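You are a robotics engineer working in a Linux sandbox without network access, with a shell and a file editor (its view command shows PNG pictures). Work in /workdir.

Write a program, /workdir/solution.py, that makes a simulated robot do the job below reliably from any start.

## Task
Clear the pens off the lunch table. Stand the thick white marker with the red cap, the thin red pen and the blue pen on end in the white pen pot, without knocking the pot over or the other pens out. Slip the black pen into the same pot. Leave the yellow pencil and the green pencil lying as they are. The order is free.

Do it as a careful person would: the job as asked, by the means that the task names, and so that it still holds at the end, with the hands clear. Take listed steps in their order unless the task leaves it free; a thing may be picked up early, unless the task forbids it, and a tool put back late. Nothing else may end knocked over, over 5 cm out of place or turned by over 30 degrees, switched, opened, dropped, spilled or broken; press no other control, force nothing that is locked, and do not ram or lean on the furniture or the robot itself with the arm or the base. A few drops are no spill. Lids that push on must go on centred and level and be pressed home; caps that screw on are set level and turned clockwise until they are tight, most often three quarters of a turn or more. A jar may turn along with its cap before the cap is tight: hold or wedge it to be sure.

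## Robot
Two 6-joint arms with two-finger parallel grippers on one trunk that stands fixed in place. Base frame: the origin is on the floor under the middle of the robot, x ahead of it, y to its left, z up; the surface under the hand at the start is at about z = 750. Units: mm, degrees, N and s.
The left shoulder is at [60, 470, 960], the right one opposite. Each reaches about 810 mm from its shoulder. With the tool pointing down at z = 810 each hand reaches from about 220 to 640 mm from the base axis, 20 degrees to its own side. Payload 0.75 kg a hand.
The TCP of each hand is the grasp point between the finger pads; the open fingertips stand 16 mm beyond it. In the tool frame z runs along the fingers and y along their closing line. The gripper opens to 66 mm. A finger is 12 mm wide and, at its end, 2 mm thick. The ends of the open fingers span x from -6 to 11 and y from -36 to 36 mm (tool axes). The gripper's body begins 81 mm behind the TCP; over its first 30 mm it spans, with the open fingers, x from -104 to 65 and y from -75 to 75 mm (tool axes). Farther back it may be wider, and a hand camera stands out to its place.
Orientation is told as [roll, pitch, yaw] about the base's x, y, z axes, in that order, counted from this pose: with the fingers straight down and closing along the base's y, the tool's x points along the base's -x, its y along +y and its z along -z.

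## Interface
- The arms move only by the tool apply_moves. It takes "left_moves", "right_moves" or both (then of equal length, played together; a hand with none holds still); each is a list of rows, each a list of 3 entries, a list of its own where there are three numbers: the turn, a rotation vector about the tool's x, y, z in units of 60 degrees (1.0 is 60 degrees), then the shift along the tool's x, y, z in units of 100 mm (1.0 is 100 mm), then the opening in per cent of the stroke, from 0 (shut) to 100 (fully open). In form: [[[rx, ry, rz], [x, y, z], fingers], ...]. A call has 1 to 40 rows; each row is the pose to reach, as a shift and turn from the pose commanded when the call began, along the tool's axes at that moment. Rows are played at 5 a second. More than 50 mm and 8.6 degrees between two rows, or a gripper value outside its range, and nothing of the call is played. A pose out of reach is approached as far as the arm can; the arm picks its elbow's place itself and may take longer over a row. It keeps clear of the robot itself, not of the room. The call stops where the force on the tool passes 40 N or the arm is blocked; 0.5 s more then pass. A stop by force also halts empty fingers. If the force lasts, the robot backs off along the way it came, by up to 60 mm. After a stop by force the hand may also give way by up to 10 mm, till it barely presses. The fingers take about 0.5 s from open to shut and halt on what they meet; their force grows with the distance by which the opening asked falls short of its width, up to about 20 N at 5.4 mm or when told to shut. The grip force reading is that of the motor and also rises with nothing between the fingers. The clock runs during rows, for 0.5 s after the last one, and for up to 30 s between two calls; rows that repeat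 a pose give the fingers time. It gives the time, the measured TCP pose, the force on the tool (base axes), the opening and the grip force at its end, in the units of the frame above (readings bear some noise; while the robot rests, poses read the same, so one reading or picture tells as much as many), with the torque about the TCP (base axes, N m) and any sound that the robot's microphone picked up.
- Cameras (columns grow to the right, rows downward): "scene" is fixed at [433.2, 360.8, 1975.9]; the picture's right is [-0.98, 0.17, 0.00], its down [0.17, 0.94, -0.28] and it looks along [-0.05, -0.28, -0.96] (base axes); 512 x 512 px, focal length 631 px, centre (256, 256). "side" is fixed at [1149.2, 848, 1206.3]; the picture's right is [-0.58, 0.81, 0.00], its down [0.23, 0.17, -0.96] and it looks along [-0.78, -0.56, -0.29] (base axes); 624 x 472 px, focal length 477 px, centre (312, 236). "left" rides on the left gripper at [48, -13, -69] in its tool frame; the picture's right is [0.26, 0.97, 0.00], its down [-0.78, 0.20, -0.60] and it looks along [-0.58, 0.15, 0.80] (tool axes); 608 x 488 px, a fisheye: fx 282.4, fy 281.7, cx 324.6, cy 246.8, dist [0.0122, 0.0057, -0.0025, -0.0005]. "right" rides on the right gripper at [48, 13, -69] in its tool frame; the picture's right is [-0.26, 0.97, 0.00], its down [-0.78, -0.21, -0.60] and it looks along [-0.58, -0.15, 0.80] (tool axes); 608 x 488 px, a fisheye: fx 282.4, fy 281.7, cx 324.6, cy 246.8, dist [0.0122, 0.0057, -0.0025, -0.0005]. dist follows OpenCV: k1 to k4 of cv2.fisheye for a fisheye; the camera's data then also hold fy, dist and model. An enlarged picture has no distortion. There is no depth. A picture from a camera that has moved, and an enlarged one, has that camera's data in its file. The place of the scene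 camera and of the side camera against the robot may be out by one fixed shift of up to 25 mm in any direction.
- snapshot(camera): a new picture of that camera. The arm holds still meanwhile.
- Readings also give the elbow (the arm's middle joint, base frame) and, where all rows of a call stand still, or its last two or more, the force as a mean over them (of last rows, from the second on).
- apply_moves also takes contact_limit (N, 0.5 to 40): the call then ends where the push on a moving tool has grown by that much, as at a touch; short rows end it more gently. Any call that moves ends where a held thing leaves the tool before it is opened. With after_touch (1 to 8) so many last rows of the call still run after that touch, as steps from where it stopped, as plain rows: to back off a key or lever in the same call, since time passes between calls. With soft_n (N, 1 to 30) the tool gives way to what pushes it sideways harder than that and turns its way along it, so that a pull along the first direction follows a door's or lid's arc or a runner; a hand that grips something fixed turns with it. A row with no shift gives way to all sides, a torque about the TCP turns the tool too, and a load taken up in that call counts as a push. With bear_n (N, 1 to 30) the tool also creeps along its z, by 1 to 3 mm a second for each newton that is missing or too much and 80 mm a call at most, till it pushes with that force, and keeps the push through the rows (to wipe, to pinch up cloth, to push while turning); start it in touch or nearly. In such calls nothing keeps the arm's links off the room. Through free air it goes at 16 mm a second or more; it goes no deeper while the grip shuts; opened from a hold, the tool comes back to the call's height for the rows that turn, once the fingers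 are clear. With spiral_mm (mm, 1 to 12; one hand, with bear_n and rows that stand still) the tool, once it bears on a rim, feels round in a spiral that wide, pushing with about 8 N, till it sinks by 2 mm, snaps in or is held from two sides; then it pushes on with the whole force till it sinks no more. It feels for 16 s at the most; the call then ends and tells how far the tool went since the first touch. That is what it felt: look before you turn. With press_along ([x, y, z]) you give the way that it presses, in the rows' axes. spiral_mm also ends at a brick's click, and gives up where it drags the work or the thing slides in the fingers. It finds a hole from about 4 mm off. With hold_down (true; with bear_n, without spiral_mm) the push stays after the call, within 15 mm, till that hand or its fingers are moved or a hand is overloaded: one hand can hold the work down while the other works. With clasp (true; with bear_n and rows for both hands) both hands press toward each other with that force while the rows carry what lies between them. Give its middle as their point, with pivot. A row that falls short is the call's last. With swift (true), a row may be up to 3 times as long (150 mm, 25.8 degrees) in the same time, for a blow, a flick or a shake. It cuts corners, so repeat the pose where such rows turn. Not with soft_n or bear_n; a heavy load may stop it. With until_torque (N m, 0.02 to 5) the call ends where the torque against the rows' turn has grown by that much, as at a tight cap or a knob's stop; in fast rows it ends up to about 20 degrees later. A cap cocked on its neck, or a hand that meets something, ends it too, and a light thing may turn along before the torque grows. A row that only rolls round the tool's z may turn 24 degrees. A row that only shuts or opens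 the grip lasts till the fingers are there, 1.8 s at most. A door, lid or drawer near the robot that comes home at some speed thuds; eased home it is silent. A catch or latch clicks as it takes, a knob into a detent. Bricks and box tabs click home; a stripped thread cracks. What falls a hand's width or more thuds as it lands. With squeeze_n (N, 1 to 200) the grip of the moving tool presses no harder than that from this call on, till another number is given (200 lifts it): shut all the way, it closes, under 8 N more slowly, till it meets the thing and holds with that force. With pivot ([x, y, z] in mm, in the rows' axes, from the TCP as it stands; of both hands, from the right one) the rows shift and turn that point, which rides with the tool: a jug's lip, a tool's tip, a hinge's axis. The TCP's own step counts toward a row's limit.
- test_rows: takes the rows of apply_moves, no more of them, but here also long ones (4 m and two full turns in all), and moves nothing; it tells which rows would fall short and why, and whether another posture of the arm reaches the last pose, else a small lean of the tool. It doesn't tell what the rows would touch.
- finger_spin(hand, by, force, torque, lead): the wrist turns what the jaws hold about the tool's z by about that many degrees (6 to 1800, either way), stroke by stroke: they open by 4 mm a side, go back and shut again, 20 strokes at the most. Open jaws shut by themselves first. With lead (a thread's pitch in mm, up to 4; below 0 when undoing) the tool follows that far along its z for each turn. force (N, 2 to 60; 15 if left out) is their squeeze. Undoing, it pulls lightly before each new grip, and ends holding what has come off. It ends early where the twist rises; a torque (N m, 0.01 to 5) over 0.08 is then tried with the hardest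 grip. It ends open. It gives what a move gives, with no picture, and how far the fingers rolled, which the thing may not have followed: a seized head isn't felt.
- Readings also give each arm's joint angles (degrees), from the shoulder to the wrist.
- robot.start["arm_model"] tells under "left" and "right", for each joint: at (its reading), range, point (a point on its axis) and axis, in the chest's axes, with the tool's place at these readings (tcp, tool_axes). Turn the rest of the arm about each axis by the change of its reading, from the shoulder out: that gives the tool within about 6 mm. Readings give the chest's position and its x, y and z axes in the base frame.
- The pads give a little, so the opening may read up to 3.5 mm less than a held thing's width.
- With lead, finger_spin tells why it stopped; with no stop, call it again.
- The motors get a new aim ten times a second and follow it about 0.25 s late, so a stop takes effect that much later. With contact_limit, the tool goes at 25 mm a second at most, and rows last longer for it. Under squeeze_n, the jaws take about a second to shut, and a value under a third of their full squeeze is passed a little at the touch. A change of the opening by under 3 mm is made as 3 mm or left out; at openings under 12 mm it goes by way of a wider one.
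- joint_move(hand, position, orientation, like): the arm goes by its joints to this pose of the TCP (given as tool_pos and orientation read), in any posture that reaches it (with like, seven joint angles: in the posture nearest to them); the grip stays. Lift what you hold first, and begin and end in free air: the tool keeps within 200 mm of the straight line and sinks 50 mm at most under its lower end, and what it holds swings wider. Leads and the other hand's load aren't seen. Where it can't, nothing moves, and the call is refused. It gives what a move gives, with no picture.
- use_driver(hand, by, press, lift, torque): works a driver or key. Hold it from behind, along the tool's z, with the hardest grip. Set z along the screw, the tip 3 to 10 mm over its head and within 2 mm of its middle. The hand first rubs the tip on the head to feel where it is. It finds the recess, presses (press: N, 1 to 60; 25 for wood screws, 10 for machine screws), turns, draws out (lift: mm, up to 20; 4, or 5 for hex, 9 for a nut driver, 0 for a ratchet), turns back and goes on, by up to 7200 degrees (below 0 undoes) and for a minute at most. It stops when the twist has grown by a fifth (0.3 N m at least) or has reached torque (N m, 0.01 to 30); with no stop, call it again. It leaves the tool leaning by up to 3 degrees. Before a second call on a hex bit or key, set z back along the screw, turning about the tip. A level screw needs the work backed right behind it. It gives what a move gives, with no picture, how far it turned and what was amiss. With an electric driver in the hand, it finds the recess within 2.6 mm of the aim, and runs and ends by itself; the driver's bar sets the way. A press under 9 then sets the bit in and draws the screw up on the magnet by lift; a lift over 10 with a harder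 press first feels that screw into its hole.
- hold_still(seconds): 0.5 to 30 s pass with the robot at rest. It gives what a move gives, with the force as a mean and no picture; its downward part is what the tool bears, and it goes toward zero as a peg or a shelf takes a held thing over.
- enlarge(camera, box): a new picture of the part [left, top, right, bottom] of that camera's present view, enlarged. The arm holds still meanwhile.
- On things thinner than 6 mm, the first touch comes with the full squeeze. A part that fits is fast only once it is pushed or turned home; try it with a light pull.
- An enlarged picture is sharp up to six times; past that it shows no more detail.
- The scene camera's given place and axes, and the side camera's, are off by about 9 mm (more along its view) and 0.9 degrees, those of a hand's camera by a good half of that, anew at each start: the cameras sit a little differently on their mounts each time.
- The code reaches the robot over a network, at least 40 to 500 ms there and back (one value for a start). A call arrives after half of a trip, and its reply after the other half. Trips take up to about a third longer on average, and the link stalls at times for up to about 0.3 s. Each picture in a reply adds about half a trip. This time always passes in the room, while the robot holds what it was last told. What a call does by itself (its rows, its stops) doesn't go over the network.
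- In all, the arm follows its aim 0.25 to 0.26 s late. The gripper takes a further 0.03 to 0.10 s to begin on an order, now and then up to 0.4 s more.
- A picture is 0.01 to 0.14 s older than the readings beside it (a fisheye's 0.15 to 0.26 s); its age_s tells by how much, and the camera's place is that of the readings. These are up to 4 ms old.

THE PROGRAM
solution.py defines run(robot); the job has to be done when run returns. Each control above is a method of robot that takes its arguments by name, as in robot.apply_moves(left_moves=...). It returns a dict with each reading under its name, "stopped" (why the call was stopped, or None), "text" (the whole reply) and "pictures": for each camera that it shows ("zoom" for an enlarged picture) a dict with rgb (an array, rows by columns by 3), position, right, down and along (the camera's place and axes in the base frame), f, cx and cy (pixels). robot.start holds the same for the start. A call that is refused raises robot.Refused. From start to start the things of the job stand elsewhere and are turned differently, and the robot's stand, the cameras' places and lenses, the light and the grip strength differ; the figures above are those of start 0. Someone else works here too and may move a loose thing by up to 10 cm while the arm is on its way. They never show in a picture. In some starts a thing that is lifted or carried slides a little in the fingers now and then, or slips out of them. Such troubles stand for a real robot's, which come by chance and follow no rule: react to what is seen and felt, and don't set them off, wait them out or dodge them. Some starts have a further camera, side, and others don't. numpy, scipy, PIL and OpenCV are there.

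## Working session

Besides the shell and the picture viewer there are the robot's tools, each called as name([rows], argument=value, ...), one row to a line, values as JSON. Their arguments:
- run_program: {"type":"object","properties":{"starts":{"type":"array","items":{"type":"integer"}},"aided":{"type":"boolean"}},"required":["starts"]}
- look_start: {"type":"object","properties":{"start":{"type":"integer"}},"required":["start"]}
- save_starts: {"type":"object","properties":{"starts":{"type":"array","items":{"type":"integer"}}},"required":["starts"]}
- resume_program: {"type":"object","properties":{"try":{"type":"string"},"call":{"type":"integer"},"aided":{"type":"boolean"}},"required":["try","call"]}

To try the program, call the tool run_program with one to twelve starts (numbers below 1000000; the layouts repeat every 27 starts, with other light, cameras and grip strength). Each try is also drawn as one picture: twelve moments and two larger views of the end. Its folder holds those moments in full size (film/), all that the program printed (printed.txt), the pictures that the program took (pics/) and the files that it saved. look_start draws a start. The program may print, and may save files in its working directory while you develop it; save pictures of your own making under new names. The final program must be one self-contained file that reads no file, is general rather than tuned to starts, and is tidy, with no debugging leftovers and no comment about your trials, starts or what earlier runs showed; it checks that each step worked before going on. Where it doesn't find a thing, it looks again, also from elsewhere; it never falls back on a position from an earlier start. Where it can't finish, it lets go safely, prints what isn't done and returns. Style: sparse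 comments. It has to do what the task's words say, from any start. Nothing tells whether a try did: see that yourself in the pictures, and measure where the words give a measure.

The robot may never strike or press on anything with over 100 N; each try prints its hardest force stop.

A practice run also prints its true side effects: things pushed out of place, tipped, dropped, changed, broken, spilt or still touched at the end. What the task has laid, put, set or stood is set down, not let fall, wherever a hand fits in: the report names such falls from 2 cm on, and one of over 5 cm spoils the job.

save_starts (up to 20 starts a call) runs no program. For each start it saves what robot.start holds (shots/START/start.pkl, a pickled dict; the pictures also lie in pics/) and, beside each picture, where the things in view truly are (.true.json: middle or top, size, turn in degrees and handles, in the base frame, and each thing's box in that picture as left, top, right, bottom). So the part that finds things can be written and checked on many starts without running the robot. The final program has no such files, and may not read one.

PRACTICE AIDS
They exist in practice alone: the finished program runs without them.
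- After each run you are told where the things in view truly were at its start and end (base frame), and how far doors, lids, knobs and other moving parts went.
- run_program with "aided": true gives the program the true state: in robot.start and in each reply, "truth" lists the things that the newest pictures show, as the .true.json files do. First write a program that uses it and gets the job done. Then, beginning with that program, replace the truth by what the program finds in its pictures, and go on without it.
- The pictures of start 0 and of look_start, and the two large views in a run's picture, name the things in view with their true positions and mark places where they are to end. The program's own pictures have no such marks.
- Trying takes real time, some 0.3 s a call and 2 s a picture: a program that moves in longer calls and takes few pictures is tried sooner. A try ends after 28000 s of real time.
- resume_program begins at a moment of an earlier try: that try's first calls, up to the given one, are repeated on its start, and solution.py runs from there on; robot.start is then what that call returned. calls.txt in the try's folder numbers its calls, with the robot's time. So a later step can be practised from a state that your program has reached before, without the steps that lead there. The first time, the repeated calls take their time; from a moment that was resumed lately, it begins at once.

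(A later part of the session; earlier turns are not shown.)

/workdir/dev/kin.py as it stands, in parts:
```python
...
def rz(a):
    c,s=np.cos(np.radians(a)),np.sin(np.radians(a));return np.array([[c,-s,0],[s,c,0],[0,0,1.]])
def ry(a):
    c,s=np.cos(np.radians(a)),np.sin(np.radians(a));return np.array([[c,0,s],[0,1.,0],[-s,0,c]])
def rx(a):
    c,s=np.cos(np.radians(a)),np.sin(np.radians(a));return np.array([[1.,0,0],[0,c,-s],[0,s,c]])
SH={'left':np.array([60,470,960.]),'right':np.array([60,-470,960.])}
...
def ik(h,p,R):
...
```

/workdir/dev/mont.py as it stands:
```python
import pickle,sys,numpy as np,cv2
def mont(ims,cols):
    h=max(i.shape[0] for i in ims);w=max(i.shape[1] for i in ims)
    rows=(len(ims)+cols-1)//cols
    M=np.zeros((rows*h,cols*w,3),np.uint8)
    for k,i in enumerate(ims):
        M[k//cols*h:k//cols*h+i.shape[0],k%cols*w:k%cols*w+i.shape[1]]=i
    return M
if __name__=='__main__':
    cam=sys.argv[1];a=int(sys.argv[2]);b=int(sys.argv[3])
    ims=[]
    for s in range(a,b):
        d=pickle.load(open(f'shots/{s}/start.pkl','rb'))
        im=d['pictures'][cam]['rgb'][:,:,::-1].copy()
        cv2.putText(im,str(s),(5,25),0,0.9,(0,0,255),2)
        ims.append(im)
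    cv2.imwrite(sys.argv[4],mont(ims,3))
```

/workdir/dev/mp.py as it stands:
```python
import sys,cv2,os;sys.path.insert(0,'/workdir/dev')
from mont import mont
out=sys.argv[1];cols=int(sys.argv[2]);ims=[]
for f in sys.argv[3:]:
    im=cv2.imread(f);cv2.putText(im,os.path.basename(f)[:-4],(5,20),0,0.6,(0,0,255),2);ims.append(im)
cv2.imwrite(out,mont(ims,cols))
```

View /workdir/dev/m0.png

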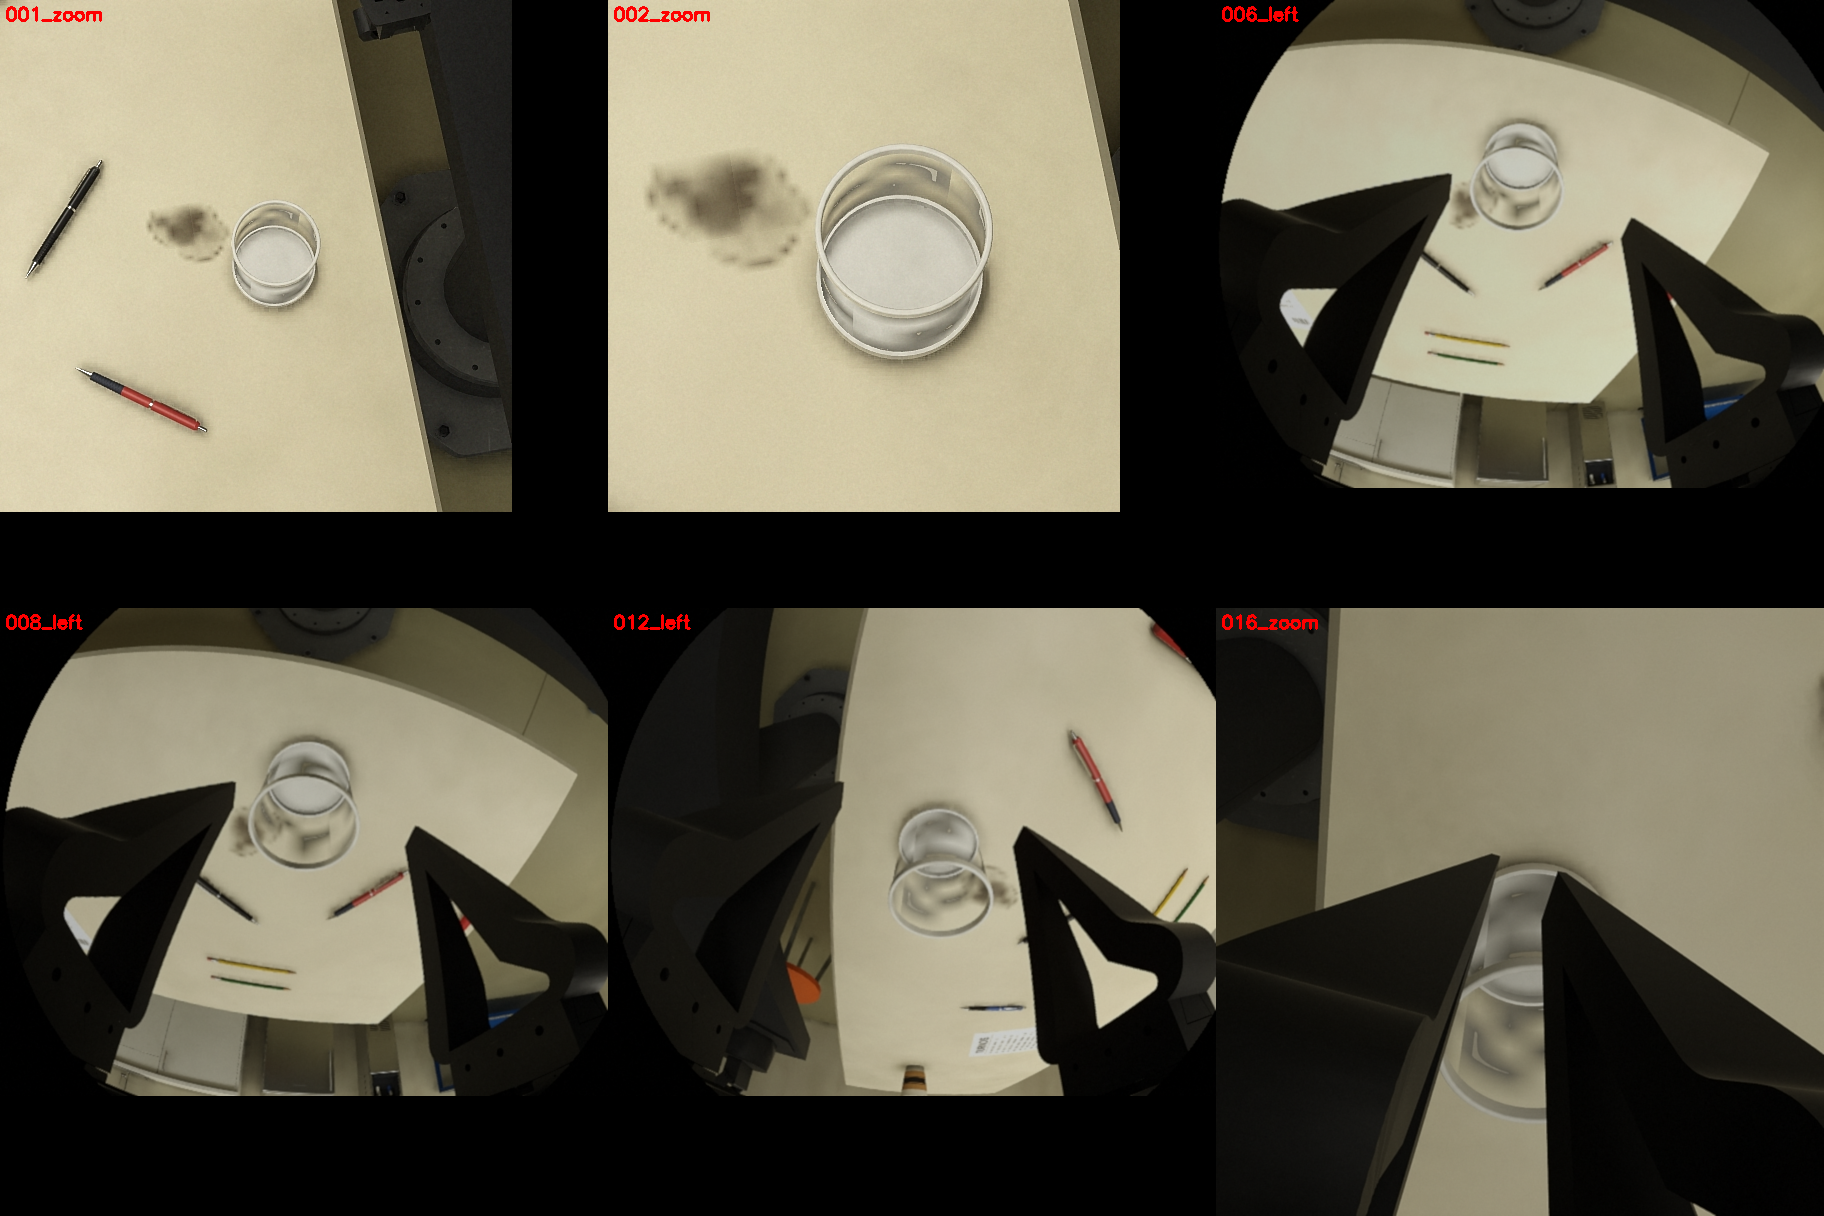

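```bash
cd /workdir; cat > dev/exphead.py <<'E'
import numpy as np, pickle, time
from scipy.spatial.transform import Rotation as Ro
np.set_printoptions(precision=1,suppress=True,linewidth=200)
R0=np.diag([-1,1,-1.])
E
sed -n '/^def rz/,/^def truth/p' dev/kin.py | head -n -1 >> dev/exphead.py
cat >> dev/exphead.py <<'E'
def tool(az,tilt,roll=0):
    """fingers lean toward azimuth az by tilt; tool -x toward az when tilt=0 (variant B grasp)"""
    return rz(az)@rx(roll)@ry(-tilt)@R0
class Arm:
    def __init__(s,robot,h,log):
        s.r=robot;s.h=h;s.log=log;s.g=100;s.read(robot.start);s.cp=s.p.copy();s.cR=s.R.copy()
    def read(s,r):
        h=s.h;s.p=np.array(r[h+'_tool_pos']);s.R=Ro.from_euler('xyz',r[h+'_orientation'],degrees=True).as_matrix()@R0
        s.q=np.delete(r[h+'_joint angles'],2);s.f=np.array(r[h+'_force']);s.w=r[h+'_gripper_width'];s.last=r
    def show(s,tag,r):
        s.read(r);qc=ik(s.h,s.cp,s.cR);qc=min(qc,key=lambda q:abs(q-s.q).sum()) if qc else s.q*np.nan
        print(f"{tag:8s} t{r['t']} cmd{s.cp} err{s.p-s.cp} dq{s.q-qc} F{s.f} w{s.w} gf{r[s.h+'_gripper_force']} q{s.q.round()} {r['stopped'] or ''}")
        s.log.append(dict(tag=tag,h=s.h,cp=s.cp.copy(),cR=s.cR.copy(),qc=qc,r=r))
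    def jm(s,p,R,q=None):
        if q is None: q=max(ik(s.h,np.array(p,float),R),key=lambda q:q[4])
        r=s.r.joint_move(hand=s.h,position=[float(x) for x in p],orientation=Ro.from_matrix(R@R0).as_euler('xyz',degrees=True).tolist(),like=np.insert(q,2,0).tolist())
        s.cp=np.array(p,float);s.cR=R;s.show('jm',r)
    def mv(s,p,R=None,g=None,step=25,hold=0,tag='mv',**k):
        p=np.array(p,float);R=s.cR if R is None else R
        if g is not None:s.g=g
        rv=Ro.from_matrix(s.cR.T@R).as_rotvec(degrees=True);d=s.cR.T@(p-s.cp)
        n=int(max(1,np.ceil(np.linalg.norm(d)/step),np.ceil(np.linalg.norm(rv)/7)))
        rows=[[(rv*min(1,i/n)/60).tolist(),(d*min(1,i/n)/100).tolist(),s.g] for i in range(1,n+1+hold)]
        r=s.r.apply_moves(**{s.h+'_moves':rows},**k);s.cp=p;s.cR=R;s.show(tag,r);return r
    def snap(s,c=None):
        r=s.r.snapshot(camera=c or s.h);s.log.append(dict(tag='snap',h=c or s.h,r=r,last=s.last));return r
E
cp dev/exphead.py solution.py; cat >> solution.py <<'E'
def run(robot):
    log=[];L=Arm(robot,'left',log);Rr=Arm(robot,'right',log)
    try:
        T=robot.start['truth'];pot=np.array([t for t in T if t['name']=='pen pot'][0]['centre']);pot[2]=750
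        pen=max([t for t in T if t['name']=='pen'],key=lambda t:t['centre'][1])
        c=np.array(pen['centre']);az=pen['yaw']
        if rz(az)[:,0]@(c-SH['left'])<0: az+=180
        u=rz(az)[:,0];R=tool(az,20);g=c-u*48;tcp=g-R[:,2]*11
        v=pot-SH['right'];oaz=np.degrees(np.arctan2(v[1],v[0]));v=rz(oaz)[:,0]
        Rr.jm(pot-v*220+[0,0,190],tool(oaz,35));Rr.snap()
        L.jm(tcp+[0,0,130],R);L.snap()
        L.mv(tcp+[0,0,60],g=70);L.snap()
        for i in range(3): L.mv(L.cp+(tcp+[0,0,30]-L.p),tag='fix')
        L.snap()
        for i in range(12):
            L.mv(L.cp+[0,0,-4],tag='down')
            if i in(3,6,11):L.snap()
        for i in range(3): L.mv(L.cp+[0,0,4],tag='up')
        L.mv(L.cp,g=0,tag='shut');L.snap()
        L.mv(L.cp+[0,0,60],tag='lift');print(L.snap().get('truth'))
        L.mv(L.cp+[0,0,120],tag='lift')
        v=pot-SH['left'];iaz=np.degrees(np.arctan2(v[1],v[0]))+30
        Ri=rz(iaz)@ry(-70)@rz(180)@R0
        tip=pot+[0,0,130];p=tip+[0,0,119]-Ri[:,2]*11
        print(ik('left',p,Ri))
        L.jm(p+[0,0,40],Ri)
        for i in range(3): L.mv(L.cp+(p-L.p),Ro.from_matrix(Ri@L.R.T@L.cR).as_matrix(),tag='fix')
        L.snap();print(Rr.snap().get('truth'));L.snap('scene');L.snap('side')
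        for i in range(6): L.mv(L.cp+[0,0,-20],tag='ins')
        L.snap();print(Rr.snap().get('truth'));L.snap('side')
        L.mv(L.cp,g=45,tag='open',hold=2)
        L.mv(L.cp-L.cR[:,2]*80,tag='back')
        L.snap();print(Rr.snap().get('truth'));L.snap('side')
    finally:
        pickle.dump(log,open('log.pkl','wb'))
E
```

```text
(no output)
```

run_program(starts=[6], aided=true)

```text
start 6: the program crashed; ended at 3 s after 2 calls; force stops 0; side effects: none; picture: runs/005_start6/film.png
truly, at the start (base frame, mm): marker pen middle [638.0, 299.0, 759.0], turned -18.0 degrees; pot of pens top [507.0, 61.0, 754.0], turned 28.0 degrees; pen middle [609.0, 39.0, 755.0], turned 100.0 degrees; pen middle [636.0, -188.0, 755.0], turned -97.0 degrees; pen middle [447.0, -117.0, 755.0], turned -95.0 degrees; pen pot middle [507.0, 61.0, 799.0], turned 28.0 degrees
truly, at the end (base frame, mm): marker pen middle [638.0, 299.0, 759.0], turned -18.0 degrees; pot of pens top [507.0, 61.0, 754.0], turned 28.0 degrees; pen middle [609.0, 39.0, 755.0], turned 100.0 degrees; pen middle [636.0, -188.0, 755.0], turned -97.0 degrees; pen middle [447.0, -117.0, 755.0], turned -95.0 degrees; pen pot middle [507.0, 61.0, 799.0], turned 28.0 degrees
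jm       t2.2 cmd[ 365.3 -107.3  940. ] err[ -1.6  -0.6 -17.3] dq[ 0.2  2.1 -0.1 -0.3  0.4  0.7] F[11.4 13.5 -0.4] w66.0 gf0.1 q[ 50.  10. 112.  -0.  26.   1.] 
Traceback (most recent call last):
  File "solution.py", line 66, in run
    L.jm(tcp+[0,0,130],R);L.snap()
    ~~~~^^^^^^^^^^^^^^^^^
  File "solution.py", line 44, in jm
    if q is None: q=max(ik(s.h,np.array(p,float),R),key=lambda q:q[4])
                    ~~~^^^^^^^^^^^^^^^^^^^^^^^^^^^^^^^^^^^^^^^^^^^^^^^
ValueError: max() iterable argument is empty
```

run_program(starts=[0,25], aided=true)

```text
start 0: the program ran to its end; ended at 47 s after 55 calls; force stops 1, the hardest at 49 N; side effects: none; picture: runs/006_start0/film.png
truly, at the start (base frame, mm): marker pen middle [582.0, 354.0, 759.0], turned -179.0 degrees; pot of pens top [367.0, 58.0, 754.0], turned 0.0 degrees; pen middle [515.0, 165.0, 755.0], turned -35.0 degrees; pen middle [566.0, -284.0, 755.0], turned -175.0 degrees; pen middle [566.0, -26.0, 755.0], turned 50.0 degrees; pen pot middle [367.0, 58.0, 799.0], turned 0.0 degrees
truly, at the end (base frame, mm): marker pen middle [582.0, 354.0, 759.0], turned -179.0 degrees; pot of pens top [367.0, 58.0, 754.0], turned 0.0 degrees; pen middle [361.0, 57.0, 813.0], turned -16.0 degrees; pen middle [566.0, -284.0, 755.0], turned -175.0 degrees; pen middle [566.0, -26.0, 755.0], turned 50.0 degrees; pen pot middle [367.0, 58.0, 799.0], turned 0.0 degrees
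   46.  -45.] 
ins      t40.8 cmd[358.8  62.6 924.1] err[-1.6  0.3 -1. ] dq[ 0.2 -0.2  0.1  0.7 -0.3 -0.4] F[ 1.2 -2.5  6.4] w8.8 gf20.0 q[  70.   20.  119. -111.   47.  -40.] 
ins      t41.7 cmd[358.8  62.6 904.1] err[-1.3 -0.1 -0.8] dq[ 0.2 -0.1 -0.1  0.8 -0.5 -0.5] F[ 1.  -2.8  6.5] w8.8 gf20.4 q[  70.   24.  119. -114.   48.  -36.] 
ins      t42.6 cmd[358.8  62.6 884.1] err[-1.4  0.  -1.4] dq[ 0.1 -0.   0.   0.5 -0.5 -0.2] F[-0.1 -2.3  5.3] w8.8 gf20.2 q[  69.   27.  119. -117.   49.  -32.] 
[{'name': 'marker pen', 'centre': [582.0, 354.0, 759.0], 'size': [135.0, 20.0, 18.0], 'yaw': -179.0, 'tilt': 0, 'foot_top_z': [750.0, 768.0]}, {'name': 'pot of pens', 'top': [367.0, 58.0, 754.0], 'size': [55.0, 55.0], 'yaw': 0.0}, {'name': 'pen', 'centre': [364.0, 51.0, 832.0], 'size': [142.0, 12.0, 10.0], 'yaw': 57.0, 'tilt': 91, 'foot_top_z': [760.0, 903.0]}, {'name': 'pen', 'centre': [566.0, -284.0, 755.0], 'size': [142.0, 12.0, 10.0], 'yaw': -175.0, 'tilt': 0, 'foot_top_z': [750.0, 760.0]}, {'name': 'pen', 'centre': [566.0, -26.0, 755.0], 'size': [142.0, 12.0, 10.0], 'yaw': 50.0, 'tilt': 0, 'foot_top_z': [750.0, 760.0]}, {'name': 'pen pot', 'centre': [367.0, 58.0, 799.0], 'size': [80.0, 80.0, 98.0], 'yaw': 0.0, 'tilt': 0, 'foot_top_z': [750.0, 848.0]}, {'name': 'pencil', 'centre': [750.0, 19.0, 754.0], 'size': [172.0, 8.0, 8.0], 'yaw': 90.0, 'tilt': 0, 'foot_top_z': [750.0, 758.0]}]
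open     t44.9 cmd[358.8  62.6 884.1] err[-1.4  0.5 -3.2] dq[ 0.1  0.2  0.1  0.4 -0.4 -0.2] F[ 0.1 -0.3  4.7] w29.9 gf0.0 q[  69.   27.  119. -117.   50.  -32.] 
back     t46.2 cmd[289.6  92.1 911.2] err[ 33.9 -12.1 -32.5] dq[-5.5  7.2 -5.  -5.3 -3.1  1.3] F[  5.1 -12.1 -11.2] w29.9 gf0.0 q[  74.   24.  125. -113.   52.  -33.] 
[{'name': 'marker pen', 'centre': [582.0, 354.0, 759.0], 'size': [135.0, 20.0, 18.0], 'yaw': -179.0, 'tilt': 0, 'foot_top_z': [750.0, 768.0]}, {'name': 'pot of pens', 'top': [367.0, 58.0, 754.0], 'size': [55.0, 55.0], 'yaw': 0.0}, {'name': 'pen', 'centre': [361.0, 57.0, 813.0], 'size': [142.0, 12.0, 10.0], 'yaw': -16.0, 'tilt': 125, 'foot_top_z': [751.0, 874.0]}, {'name': 'pen', 'centre': [566.0, -284.0, 755.0], 'size': [142.0, 12.0, 10.0], 'yaw': -175.0, 'tilt': 0, 'foot_top_z': [750.0, 760.0]}, {'name': 'pen', 'centre': [566.0, -26.0, 755.0], 'size': [142.0, 12.0, 10.0], 'yaw': 50.0, 'tilt': 0, 'foot_top_z': [750.0, 760.0]}, {'name': 'pen pot', 'centre': [367.0, 58.0, 799.0], 'size': [80.0, 80.0, 98.0], 'yaw': 0.0, 'tilt': 0, 'foot_top_z': [750.0, 848.0]}]

start 25: the program ran to its end; ended at 65 s after 55 calls; force stops 1, the hardest at 42 N; side effects: none; picture: runs/006_start25/film.png
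truly, at the start (base frame, mm): marker pen middle [431.0, 316.0, 759.0], turned 150.0 degrees; pot of pens top [437.0, 57.0, 754.0], turned -170.0 degrees; pen middle [524.0, 168.0, 755.0], turned -10.0 degrees; pen middle [484.0, -224.0, 755.0], turned 122.0 degrees; pen middle [516.0, -138.0, 755.0], turned 0.0 degrees; pen pot middle [437.0, 57.0, 799.0], turned -170.0 degrees
truly, at the end (base frame, mm): marker pen middle [431.0, 316.0, 759.0], turned 150.0 degrees; pot of pens top [437.0, 57.0, 754.0], turned -170.0 degrees; pen middle [520.0, 173.0, 756.0], turned -15.0 degrees; pen middle [484.0, -224.0, 755.0], turned 122.0 degrees; pen middle [516.0, -138.0, 755.0], turned 0.0 degrees; pen pot middle [437.0, 57.0, 799.0], turned -170.0 degrees
0.] 
ins      t54.6 cmd[428.2  61.8 927.9] err[-0.5 -0.6 -1.3] dq[ 0.  -0.  -0.1  0.5 -0.6 -0.5] F[ 2.2 -3.2  5.8] w0.0 gf25.7 q[  62.   26.  108. -109.   44.  -46.] 
ins      t55.8 cmd[428.2  61.8 907.9] err[-0.2 -0.5 -1.4] dq[-0.1  0.1 -0.1  0.4 -0.5 -0.4] F[ 1.5 -3.3  4.4] w0.0 gf25.9 q[  62.   29.  109. -112.   45.  -42.] 
ins      t57.0 cmd[428.2  61.8 887.9] err[-0.2 -0.1 -1.9] dq[-0.1  0.  -0.1  0.5 -0.6 -0.5] F[ 1.3 -2.6  5.5] w0.0 gf25.3 q[  62.   31.  109. -114.   46.  -38.] 
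[{'name': 'marker pen', 'centre': [431.0, 316.0, 759.0], 'size': [135.0, 20.0, 18.0], 'yaw': 150.0, 'tilt': 0, 'foot_top_z': [750.0, 768.0]}, {'name': 'pot of pens', 'top': [437.0, 57.0, 754.0], 'size': [55.0, 55.0], 'yaw': -170.0}, {'name': 'pen', 'centre': [520.0, 173.0, 756.0], 'size': [142.0, 12.0, 10.0], 'yaw': -15.0, 'tilt': 36, 'foot_top_z': [748.0, 763.0]}, {'name': 'pen', 'centre': [484.0, -224.0, 755.0], 'size': [142.0, 12.0, 10.0], 'yaw': 122.0, 'tilt': 0, 'foot_top_z': [750.0, 760.0]}, {'name': 'pen', 'centre': [516.0, -138.0, 755.0], 'size': [142.0, 12.0, 10.0], 'yaw': 0.0, 'tilt': 0, 'foot_top_z': [750.0, 760.0]}, {'name': 'pen pot', 'centre': [437.0, 57.0, 799.0], 'size': [80.0, 80.0, 98.0], 'yaw': -170.0, 'tilt': 0, 'foot_top_z': [750.0, 848.0]}, {'name': 'pencil', 'centre': [785.0, 30.0, 754.0], 'size': [172.0, 8.0, 8.0], 'yaw': 90.0, 'tilt': 0, 'foot_top_z': [750.0, 758.0]}]
open     t60.9 cmd[428.2  61.8 887.9] err[-0.5  0.4 -3.4] dq[-0.1  0.1 -0.   0.3 -0.5 -0.4] F[-0.8 -0.6  5.2] w30.0 gf0.1 q[  62.   32.  109. -114.   46.  -38.] 
back     t62.7 cmd[356.3  84.4 914.7] err[  1.4   1.  -18.4] dq[-0.4  2.2 -0.3 -0.1 -0.8  0. ] F[  7.1 -12.8  -8.8] w30.0 gf0.1 q[  70.   24.  120. -108.   51.  -38.] 
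[{'name': 'marker pen', 'centre': [431.0, 316.0, 759.0], 'size': [135.0, 20.0, 18.0], 'yaw': 150.0, 'tilt': 0, 'foot_top_z': [750.0, 768.0]}, {'name': 'pot of pens', 'top': [437.0, 57.0, 754.0], 'size': [55.0, 55.0], 'yaw': -170.0}, {'name': 'pen', 'centre': [520.0, 173.0, 756.0], 'size': [142.0, 12.0, 10.0], 'yaw': -15.0, 'tilt': 36, 'foot_top_z': [748.0, 763.0]}, {'name': 'pen', 'centre': [484.0, -224.0, 755.0], 'size': [142.0, 12.0, 10.0], 'yaw': 122.0, 'tilt': 0, 'foot_top_z': [750.0, 760.0]}, {'name': 'pen', 'centre': [516.0, -138.0, 755.0], 'size': [142.0, 12.0, 10.0], 'yaw': 0.0, 'tilt': 0, 'foot_top_z': [750.0, 760.0]}, {'name': 'pen pot', 'centre': [437.0, 57.0, 799.0], 'size': [80.0, 80.0, 98.0], 'yaw': -170.0, 'tilt': 0, 'foot_top_z': [750.0, 848.0]}]
```

```bash
cd /workdir; for s in 0 25; do grep -v "^\[{" runs/006_start$s/printed.txt | cut -c1-200; done; cd runs/006_start0/pics; ls *.png | tr '\n' ' '
```

```text
jm       t2.4 cmd[ 256.4 -132.2  940. ] err[ -1.1  -0.8 -12.9] dq[ 0.2  2.  -0.2 -0.5  0.6  0.5] F[ 6.  12.5 -1.7] w66.0 gf0.0 q[ 60.  -5. 129.  -0.  23.   0.] 
jm       t5.2 cmd[472.6 194.7 895.3] err[ 0.3  2.5 -1.4] dq[-0.2  0.1  0.1 -0.1  0.2 -0.4] F[ 2.2 -1.6  5.7] w66.0 gf0.0 q[33. 21. 97.  1. 43. -2.] 
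mv       t6.8 cmd[472.6 194.7 825.3] err[-0.8  2.  -0.6] dq[-0.1 -0.   0.1  0.   0.4 -0.2] F[ 2.  -1.1  5.9] w46.1 gf0.1 q[ 33.  28. 101.   1.  32.  -2.] 
fix      t8.2 cmd[473.4 192.7 796. ] err[-0.7  1.6 -1.5] dq[-0.1  0.1  0.  -0.1  0.3 -0.1] F[ 2.4 -1.   6.2] w46.1 gf0.0 q[ 34.  32. 101.   1.  28.  -2.] 
fix      t9.1 cmd[473.3 193.1 796.8] err[-0.4  1.  -2.6] dq[-0.   0.3 -0.  -0.1  0.1 -0. ] F[ 1.  -1.   4.9] w46.1 gf0.0 q[ 34.  32. 101.   1.  28.  -2.] 
fix      t10.0 cmd[473.  193.7 797.9] err[-0.3  0.5 -3.9] dq[ 0.   0.6 -0.1 -0.1 -0.   0. ] F[ 3.3 -1.4  3.5] w46.1 gf0.0 q[ 34.  32. 101.   1.  28.  -2.] 
down     t11.1 cmd[473.  193.7 793.9] err[-0.7  0.9 -1.1] dq[ 0.   0.1 -0.1 -0.1  0.4  0. ] F[ 2.4 -1.2  6.3] w46.1 gf0.1 q[ 34.  32. 101.   1.  28.  -2.] 
down     t12.0 cmd[473.  193.7 789.9] err[-0.7  0.7 -1.6] dq[ 0.   0.1 -0.1 -0.2  0.3  0.1] F[ 3.  -2.4  6.4] w46.1 gf0.0 q[ 34.  32. 101.   1.  27.  -2.] 
down     t12.9 cmd[473.  193.7 785.9] err[-0.9  0.8 -1.4] dq[ 0.   0.1 -0.  -0.2  0.3  0.1] F[ 3.  -2.   5.8] w46.1 gf0.1 q[ 34.  33. 101.   1.  27.  -2.] 
down     t13.8 cmd[473.  193.7 781.9] err[-0.8  0.9 -1.3] dq[ 0.   0.1 -0.  -0.2  0.3  0. ] F[ 2.4 -1.3  5.9] w46.1 gf0.2 q[ 34.  33. 101.   1.  26.  -2.] 
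down     t15.0 cmd[473.  193.7 777.9] err[-1.   0.9 -1.5] dq[ 0.   0.1  0.  -0.2  0.3  0. ] F[ 2.  -0.9  6.2] w46.1 gf0.1 q[ 34.  34. 101.   1.  26.  -2.] 
down     t15.9 cmd[473.  193.7 773.9] err[-1.7  1.5 -2.6] dq[ 0.   0.3  0.  -0.3  0.3  0.1] F[-1.2 -0.1  6. ] w46.1 gf0.0 q[ 34.  34. 101.   1.  25.  -2.] 
down     t16.8 cmd[473.  193.7 769.9] err[-1.2  1.  -0. ] dq[ 0.  -0.1  0.  -0.2  0.4  0.1] F[-0.6 -0.2  9.8] w45.9 gf0.1 q[ 34.  35. 101.   1.  25.  -2.] 
down     t18.0 cmd[473.  193.7 765.9] err[-1.   0.9  3.8] dq[ 0.  -0.6  0.1 -0.2  0.8 -0.3] F[-2.6  1.3 19.2] w45.7 gf0.0 q[ 34.  35. 101.   1.  24.  -3.] 
down     t18.9 cmd[473.  193.7 761.9] err[-0.8  0.8  7.8] dq[ 0.  -1.2  0.3 -0.2  1.1 -0.6] F[-7.4  6.3 25.3] w45.9 gf0.0 q[ 34.  35. 101.   1.  24.  -3.] 
down     t19.8 cmd[473.  193.7 757.9] err[-0.4  0.7 12.1] dq[ 0.  -1.7  0.3 -0.3  1.4 -0.8] F[-13.3   9.5  31.4] w46.1 gf0.1 q[ 34.  35. 101.   1.  24.  -3.] 
down     t20.9 cmd[473.  193.7 753.9] err[-0.7  0.7 16.4] dq[ 0.  -2.4  0.4 -0.2  2.  -1.1] F[-4.5  3.1  1.1] w46.1 gf0.2 q[ 34.  34. 102.   1.  24.  -4.] stopped in row 1 (left hand): the force on th
down     t21.8 cmd[473.  193.7 749.9] err[-0.6  0.7 20.5] dq[ 0.  -2.9  0.5 -0.2  2.5 -1.1] F[-5.9  2.9  4.2] w46.1 gf0.5 q[ 34.  34. 102.   1.  24.  -4.] 
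up       t23.0 cmd[473.  193.7 753.9] err[-0.3  0.5 16.6] dq[ 0.  -2.4  0.3 -0.2  1.9 -1.1] F[-3.3  2.2 -0.3] w46.1 gf0.0 q[ 34.  34. 101.   1.  24.  -4.] 
up       t24.0 cmd[473.  193.7 757.9] err[-0.7  0.9 12.5] dq[ 0.  -1.8  0.3 -0.2  1.7 -0.9] F[ 3.8 -1.7 -3.7] w46.1 gf0.5 q[ 34.  34. 101.   1.  24.  -3.] 
up       t24.9 cmd[473.  193.7 761.9] err[-1.2  1.3  8.2] dq[ 0.  -1.3  0.3 -0.3  1.4 -0.8] F[ 4.1 -2.7 -6.6] w46.1 gf0.3 q[ 34.  34. 101.   1.  24.  -3.] 
shut     t26.5 cmd[473.  193.7 761.9] err[-2.   1.8  8.2] dq[ 0.  -1.4  0.3 -0.4  1.7 -0.7] F[ 8.9 -6.5  0.8] w10.2 gf20.0 q[ 34.  34. 101.   1.  25.  -3.] 
lift     t28.0 cmd[473.  193.7 821.9] err[-6.2  4.5 -0.2] dq[ 0.  -0.6  0.7 -0.1  1.3 -0.9] F[ 0.7  0.5 -9.6] w9.0 gf19.5 q[ 34.  28. 101.   1.  33.  -3.] 
lift     t30.0 cmd[473.  193.7 941.9] err[-3.7  2.2 -1.1] dq[ 0.1  0.  -0.2 -0.1  1.5 -0.9] F[ 0.8  0.5 -8.8] w8.8 gf19.7 q[34. 17. 92.  0. 52. -3.] 
[array([ 69.4,  10.2, 115.2, -98.2,  43.2, -59.2]), array([ 69.4,  10.2, 115.2,  81.8, -43.2, 120.8])]
jm       t33.3 cmd[ 357.5   62.1 1042.8] err[  2.9  -0.7 -20.2] dq[-0.3  2.2 -0.1  0.8 -0.  -0.3] F[  5.6 -15.3  -3. ] w8.8 gf20.0 q[ 69.   8. 112. -90.  43. -70.] 
fix      t34.2 cmd[ 354.6   62.8 1022.9] err[ 0.4 -0.7 -5.6] dq[-0.1  0.6 -0.3  1.1 -0.4 -0.8] F[ 2.8 -3.8  3.4] w8.8 gf19.9 q[ 70.   8. 115. -98.  43. -60.] 
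fix      t35.2 cmd[ 357.1   62.8 1008.4] err[-1.3 -0.5 -1.4] dq[ 0.2  0.1  0.1  0.1 -0.   0.2] F[-0.6 -1.2  3.9] w8.8 gf20.1 q[  70.   10.  116. -100.   44.  -58.] 
fix      t36.1 cmd[ 358.8   62.6 1004.1] err[-2.2  2.1 -4.3] dq[0.2 0.  0.6 0.2 0.1 0.1] F[-5.   9.7  1.5] w8.8 gf20.1 q[ 70.  10. 116. -98.  44. -59.] 
ins      t38.1 cmd[358.8  62.6 984.1] err[-1.3 -1.1 -1. ] dq[ 0.2 -0.  -0.3  0.8 -0.3 -0.5] F[ 1.5 -2.3  6.4] w8.8 gf20.4 q[  70.   12.  116. -101.   44.  -55.] 
ins      t39.0 cmd[358.8  62.6 964.1] err[-1.4 -1.2 -0.8] dq[ 0.2 -0.  -0.2  0.8 -0.4 -0.6] F[ 0.2 -1.7  6.1] w8.8 gf19.7 q[  70.   15.  117. -105.   44.  -50.] 
ins      t39.9 cmd[358.8  62.6 944.1] err[-1.2 -0.5 -0.8] dq[ 0.2 -0.1 -0.1  0.9 -0.3 -0.4] F[ 1.3 -2.   5.3] w8.8 gf19.3 q[  70.   18.  118. -108.   46.  -45.] 
ins      t40.8 cmd[358.8  62.6 924.1] err[-1.6  0.3 -1. ] dq[ 0.2 -0.2  0.1  0.7 -0.3 -0.4] F[ 1.2 -2.5  6.4] w8.8 gf20.0 q[  70.   20.  119. -111.   47.  -40.] 
ins      t41.7 cmd[358.8  62.6 904.1] err[-1.3 -0.1 -0.8] dq[ 0.2 -0.1 -0.1  0.8 -0.5 -0.5] F[ 1.  -2.8  6.5] w8.8 gf20.4 q[  70.   24.  119. -114.   48.  -36.] 
ins      t42.6 cmd[358.8  62.6 884.1] err[-1.4  0.  -1.4] dq[ 0.1 -0.   0.   0.5 -0.5 -0.2] F[-0.1 -2.3  5.3] w8.8 gf20.2 q[  69.   27.  119. -117.   49.  -32.] 
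open     t44.9 cmd[358.8  62.6 884.1] err[-1.4  0.5 -3.2] dq[ 0.1  0.2  0.1  0.4 -0.4 -0.2] F[ 0.1 -0.3  4.7] w29.9 gf0.0 q[  69.   27.  119. -117.   50.  -32.] 
back     t46.2 cmd[289.6  92.1 911.2] err[ 33.9 -12.1 -32.5] dq[-5.5  7.2 -5.  -5.3 -3.1  1.3] F[  5.1 -12.1 -11.2] w29.9 gf0.0 q[  74.   24.  125. -113.   52.  -33.] 
jm       t2.3 cmd[ 309.  -121.9  940. ] err[  0.2  -1.6 -14.5] dq[-0.2  2.1 -0.4  0.3  0.7 -0.3] F[10.  12.9 -2.5] w66.0 gf0.1 q[ 54.   2. 122.   0.  24.  -0.] 
jm       t5.1 cmd[473.  177.  895.3] err[-1.4 -0.7 -0.8] dq[ 0.1  0.2 -0.3  0.6  0.5 -0.1] F[ 2.5 -2.6  5.9] w66.0 gf0.0 q[ 39.  24.  92. -12.  48.  36.] 
mv       t7.5 cmd[473.  177.  825.3] err[-0.1  0.6 -0.9] dq[-0.   0.2 -0.2  0.1  0.5  0.1] F[ 3.8 -3.   6. ] w46.0 gf0.1 q[ 39.  30.  95. -16.  38.  40.] 
fix      t9.6 cmd[473.1 176.4 796.3] err[-0.4  1.8 -1.7] dq[-0.1  0.2 -0.1 -0.   0.4  0.1] F[ 3.8 -2.1  5.5] w46.0 gf0.1 q[ 39.  34.  96. -18.  34.  42.] 
fix      t10.9 cmd[473.5 175.2 797. ] err[-1.3  2.  -3.2] dq[-0.1  0.2  0.3 -0.2 -0.   0.2] F[-1.3  2.2  5.1] w46.0 gf0.1 q[ 39.  34.  96. -18.  34.  43.] 
fix      t12.2 cmd[474.3 175.  798.5] err[-2.3  2.4 -5. ] dq[-0.   0.3  0.5 -0.3 -0.2  0.5] F[-6.5  4.9  2.7] w46.0 gf0.1 q[ 39.  34.  96. -18.  34.  43.] 
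down     t14.2 cmd[474.3 175.  794.5] err[-3.1  3.3 -5. ] dq[-0.   0.3  0.4 -0.1  0.3  0.2] F[-7.6  5.6  5.6] w46.0 gf0.1 q[ 39.  34.  96. -18.  34.  43.] 
down     t15.5 cmd[474.3 175.  790.5] err[-2.7  3.2 -4.1] dq[-0.   0.3  0.3 -0.   0.4  0.2] F[-5.6  4.7  5.1] w46.0 gf0.1 q[ 39.  35.  96. -18.  34.  43.] 
down     t16.6 cmd[474.3 175.  786.5] err[-2.7  2.9 -4.4] dq[-0.   0.3  0.3 -0.1  0.3  0.3] F[-3.9  3.1  6.1] w46.0 gf0.1 q[ 39.  36.  96. -18.  33.  43.] 
down     t17.8 cmd[474.3 175.  782.5] err[-2.4  2.7 -4.2] dq[-0.   0.3  0.2 -0.1  0.3  0.3] F[-2.9  2.2  5.8] w46.0 gf0.0 q[ 39.  36.  96. -18.  32.  44.] 
down     t19.8 cmd[474.3 175.  778.5] err[-2.4  2.4 -4.2] dq[-0.   0.3  0.2 -0.2  0.3  0.4] F[-4.2  3.7  7.2] w46.0 gf0.0 q[ 39.  36.  96. -19.  32.  44.] 
down     t20.9 cmd[474.3 175.  774.5] err[-1.7  2.3 -2.9] dq[-0.   0.2  0.2 -0.2  0.3  0.3] F[ 0.6 -0.9  5.4] w46.0 gf0.0 q[ 39.  37.  96. -19.  32.  44.] 
down     t22.1 cmd[474.3 175.  770.5] err[-1.8  2.3 -0.3] dq[-0.  -0.2  0.2 -0.1  0.6  0.1] F[-4.   3.3 12.3] w45.8 gf0.0 q[ 39.  37.  96. -19.  31.  44.] 
down     t24.1 cmd[474.3 175.  766.5] err[-1.7  2.   3.6] dq[ 0.1 -0.6  0.2 -0.   1.  -0.1] F[-8.6  7.4 18.9] w45.3 gf0.0 q[ 39.  37.  96. -19.  31.  44.] 
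down     t25.4 cmd[474.3 175.  762.5] err[-1.5  1.8  7.5] dq[ 0.1 -1.1  0.3 -0.   1.3 -0.4] F[-13.4  10.4  25.2] w44.9 gf0.1 q[ 39.  37.  96. -20.  31.  44.] 
down     t26.6 cmd[474.3 175.  758.5] err[-1.2  1.3 11.2] dq[ 0.2 -1.6  0.4 -0.1  1.6 -0.8] F[-13.9   8.5  30.4] w44.5 gf0.0 q[ 39.  37.  96. -20.  31.  44.] 
down     t28.1 cmd[474.3 175.  754.5] err[-1.1  1.2 15.7] dq[ 0.2 -2.3  0.4  0.2  2.1 -1.3] F[-0.3  0.   3. ] w45.4 gf0.1 q[ 39.  37.  96. -20.  31.  44.] stopped in row 1 (left hand): the force on th
down     t29.4 cmd[474.3 175.  750.5] err[ 0.2 -0.2 20.5] dq[ 0.2 -2.8  0.5  0.1  1.9 -1.1] F[-0.5 -0.1  4.6] w46.0 gf0.1 q[ 39.  37.  96. -20.  30.  45.] 
up       t31.4 cmd[474.3 175.  754.5] err[ 0.2 -0.1 16.3] dq[ 0.2 -2.2  0.4 -0.2  1.5 -0.7] F[-0.4  0.3  0.1] w46.0 gf0.1 q[ 39.  37.  96. -20.  30.  45.] 
up       t32.6 cmd[474.3 175.  758.5] err[-0.3  0.4 12.1] dq[ 0.2 -1.6  0.4 -0.4  1.2 -0.5] F[ 3.9 -2.3 -2.9] w46.0 gf0.2 q[ 39.  37.  96. -20.  30.  45.] 
up       t33.7 cmd[474.3 175.  762.5] err[-2.   1.7  8.1] dq[ 0.2 -1.2  0.3 -0.2  1.3 -0.3] F[ 4.9 -4.1 -6.6] w46.0 gf0.4 q[ 39.  37.  96. -20.  31.  45.] 
shut     t35.1 cmd[474.3 175.  762.5] err[-3.5  2.6  7.8] dq[ 0.2 -1.2  0.3  0.3  1.9 -1.3] F[ 2.6 -2.6 -0.9] w10.5 gf32.8 q[ 39.  37.  96. -19.  32.  44.] 
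lift     t38.0 cmd[474.3 175.  822.5] err[-5.5  4.7 -0.9] dq[ 0.2 -0.1  0.1 -0.2  2.1 -0.9] F[ 1.9 -1.   0.5] w0.0 gf26.0 q[ 39.  31.  95. -16.  40.  40.] stopped in row 3 (left hand): the held thing 
lift     t40.8 cmd[474.3 175.  942.5] err[ -5.2   3.4 -17.4] dq[ 0.3  1.9 -0.2 -0.5  1.9 -0.4] F[-0.1  1.4 -8.9] w0.0 gf26.0 q[ 40.  23.  86. -12.  58.  34.] 
[array([ 61.9,  17.1, 104.7, -95.5,  41.3, -64.2]), array([ 61.9,  17.1, 104.7,  84.5, -41.3, 115.8])]
jm       t43.5 cmd[ 427.1   60.1 1042.8] err[  2.8  -1.4 -22.8] dq[-0.1  2.5 -0.1  0.3  0.3  0.5] F[  8.9 -17.   -2.4] w0.0 gf25.5 q[ 62.  16. 101. -87.  41. -74.] 
fix      t44.7 cmd[ 424.4   61.6 1025.5] err[  0.6  -1.1 -14.4] dq[ 0.1  1.5 -0.3  1.2  0.2 -0.7] F[  6.7 -11.7   0.3] w0.0 gf26.3 q[ 62.  16. 105. -95.  41. -65.] 
fix      t45.9 cmd[ 426.5   61.2 1017.2] err[-1.  -1.7 -5.2] dq[ 0.1  0.5  0.  -0.  -0.1  0. ] F[ 1.  -4.7  5.3] w0.0 gf26.1 q[ 62.  16. 105. -97.  41. -63.] 
fix      t47.2 cmd[ 428.2   61.8 1007.9] err[-2.  -0.2 -3.7] dq[ 0.2  0.   0.5 -0.1 -0.2  0.3] F[-3.   5.2  3.1] w0.0 gf26.2 q[ 62.  17. 105. -96.  41. -64.] 
ins      t51.1 cmd[428.2  61.8 987.9] err[-0.8 -1.3 -0.7] dq[ 0.  -0.  -0.1  0.6 -0.4 -0.6] F[ 2.5 -2.4  6. ] w0.0 gf26.1 q[ 62.  19. 106. -99.  42. -60.] 
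ins      t52.3 cmd[428.2  61.8 967.9] err[-1.  -1.  -1.1] dq[ 0.  -0.1 -0.1  0.5 -0.5 -0.6] F[ 1.7 -2.7  5.2] w0.0 gf25.8 q[  62.   21.  107. -102.   42.  -55.] 
ins      t53.4 cmd[428.2  61.8 947.9] err[-0.9 -0.8 -1.3] dq[ 0.  -0.1  0.   0.4 -0.5 -0.4] F[ 1.7 -3.4  6.2] w0.0 gf26.1 q[  62.   23.  108. -106.   43.  -50.] 
ins      t54.6 cmd[428.2  61.8 927.9] err[-0.5 -0.6 -1.3] dq[ 0.  -0.  -0.1  0.5 -0.6 -0.5] F[ 2.2 -3.2  5.8] w0.0 gf25.7 q[  62.   26.  108. -109.   44.  -46.] 
ins      t55.8 cmd[428.2  61.8 907.9] err[-0.2 -0.5 -1.4] dq[-0.1  0.1 -0.1  0.4 -0.5 -0.4] F[ 1.5 -3.3  4.4] w0.0 gf25.9 q[  62.   29.  109. -112.   45.  -42.] 
ins      t57.0 cmd[428.2  61.8 887.9] err[-0.2 -0.1 -1.9] dq[-0.1  0.  -0.1  0.5 -0.6 -0.5] F[ 1.3 -2.6  5.5] w0.0 gf25.3 q[  62.   31.  109. -114.   46.  -38.] 
open     t60.9 cmd[428.2  61.8 887.9] err[-0.5  0.4 -3.4] dq[-0.1  0.1 -0.   0.3 -0.5 -0.4] F[-0.8 -0.6  5.2] w30.0 gf0.1 q[  62.   32.  109. -114.   46.  -38.] 
back     t62.7 cmd[356.3  84.4 914.7] err[  1.4   1.  -18.4] dq[-0.4  2.2 -0.3 -0.1 -0.8  0. ] F[  7.1 -12.8  -8.8] w30.0 gf0.1 q[  70.   24.  120. -108.   51.  -38.] 
000_left.png 000_right.png 000_scene.png 000_side.png 002_right.png 005_left.png 007_left.png 011_left.png 017_left.png 022_left.png 028_left.png 034_left.png 037_left.png 044_left.png 045_right.png 046_scene.png 047_side.png 055_left.png 056_right.png 057_side.png 060_left.png 061_right.png 062_side.png 
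```

```bash
cd /workdir; grep -h "stopped" runs/006_start25/printed.txt | cut -c150-; python3 - <<'E'
import pickle
L=pickle.load(open('runs/006_start0/log.pkl','rb'))
for e in L:
    if e['tag']=='back': print(e['r']['text'])
E
A=runs/006_start0/pics; B=runs/006_start25/pics; python3 dev/mp.py dev/m0.png 3 $A/011_left.png $A/034_left.png $A/037_left.png $B/011_left.png $B/028_left.png $B/034_left.png; python3 dev/mp.py dev/m1.png 3 $A/044_left.png $A/045_right.png $A/047_side.png $A/055_left.png $A/056_right.png $A/057_side.png $A/060_left.png $A/061_right.png $A/046_scene.png
```

```text
 44.] stopped in row 1 (left hand): the force on the tool passed its limit at 42 N (the readings are from after the stop); the commanded pose is now the measured one
 40.] stopped in row 3 (left hand): the held thing left the tool; the commanded pose is now the measured one
t: 46.2
left_tool_pos: [323.5, 80.0, 878.7]
left_orientation: [-5.2, 68.4, 152.0]
left_force: [5.1, -12.1, -11.2]
left_ft_torque: [0.09, 0.32, -0.34]
left_gripper_width: 29.9
left_gripper_force: 0.0
left_joint angles: [73.9, 24.2, 0.0, 124.7, -113.0, 52.2, -32.7]
left_elbow: [108.9, 299.0, 1208.8]
left hand out of reach, approached as far as the arm can: row 3 (row 3: the arm would meet the robot's body; short by 20.0 mm and 0.0 degrees)
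right_tool_pos: [255.1, -133.8, 928.6]
right_orientation: [-0.3, -33.3, 60.4]
right_force: [0.5, -1.6, -1.0]
right_ft_torque: [0.02, 0.06, -0.02]
right_gripper_width: 66.0
right_gripper_force: 0.1
right_joint angles: [59.9, -5.4, 0.0, 129.7, -0.1, 22.5, -0.3]
right_elbow: [74.9, -443.1, 1264.0]
left joints allow a turn about the tool's z of: [140.0, 0.0]
chest position: [0.0, 0.1, 959.9]
chest axes: [[1.0, 0.0, 0.0], [0.0, 1.0, 0.0], [0.0, 0.0, 1.0]]
stops so far: 1, the hardest at 49 N[ WARN:0@0.060] global loadsave.cpp:275 findDecoder imread_('runs/006_start25/pics/011_left.png'): can't open/read file: check file path/integrity
[ WARN:0@0.060] global loadsave.cpp:275 findDecoder imread_('runs/006_start25/pics/028_left.png'): can't open/read file: check file path/integrity
[ WARN:0@0.060] global loadsave.cpp:275 findDecoder imread_('runs/006_start25/pics/034_left.png'): can't open/read file: check file path/integrity
Traceback (most recent call last):
  File "/workdir/dev/mp.py", line 6, in <module>
    cv2.imwrite(out,mont(ims,cols))
                    ~~~~^^^^^^^^^^
  File "/workdir/dev/mont.py", line 3, in mont
    h=max(i.shape[0] for i in ims);w=max(i.shape[1] for i in ims)
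  File "/workdir/dev/mont.py", line 3, in <genexpr>
    h=max(i.shape[0] for i in ims);w=max(i.shape[1] for i in ims)
          ^^^^^^^
AttributeError: 'NoneType' object has no attribute 'shape'
```

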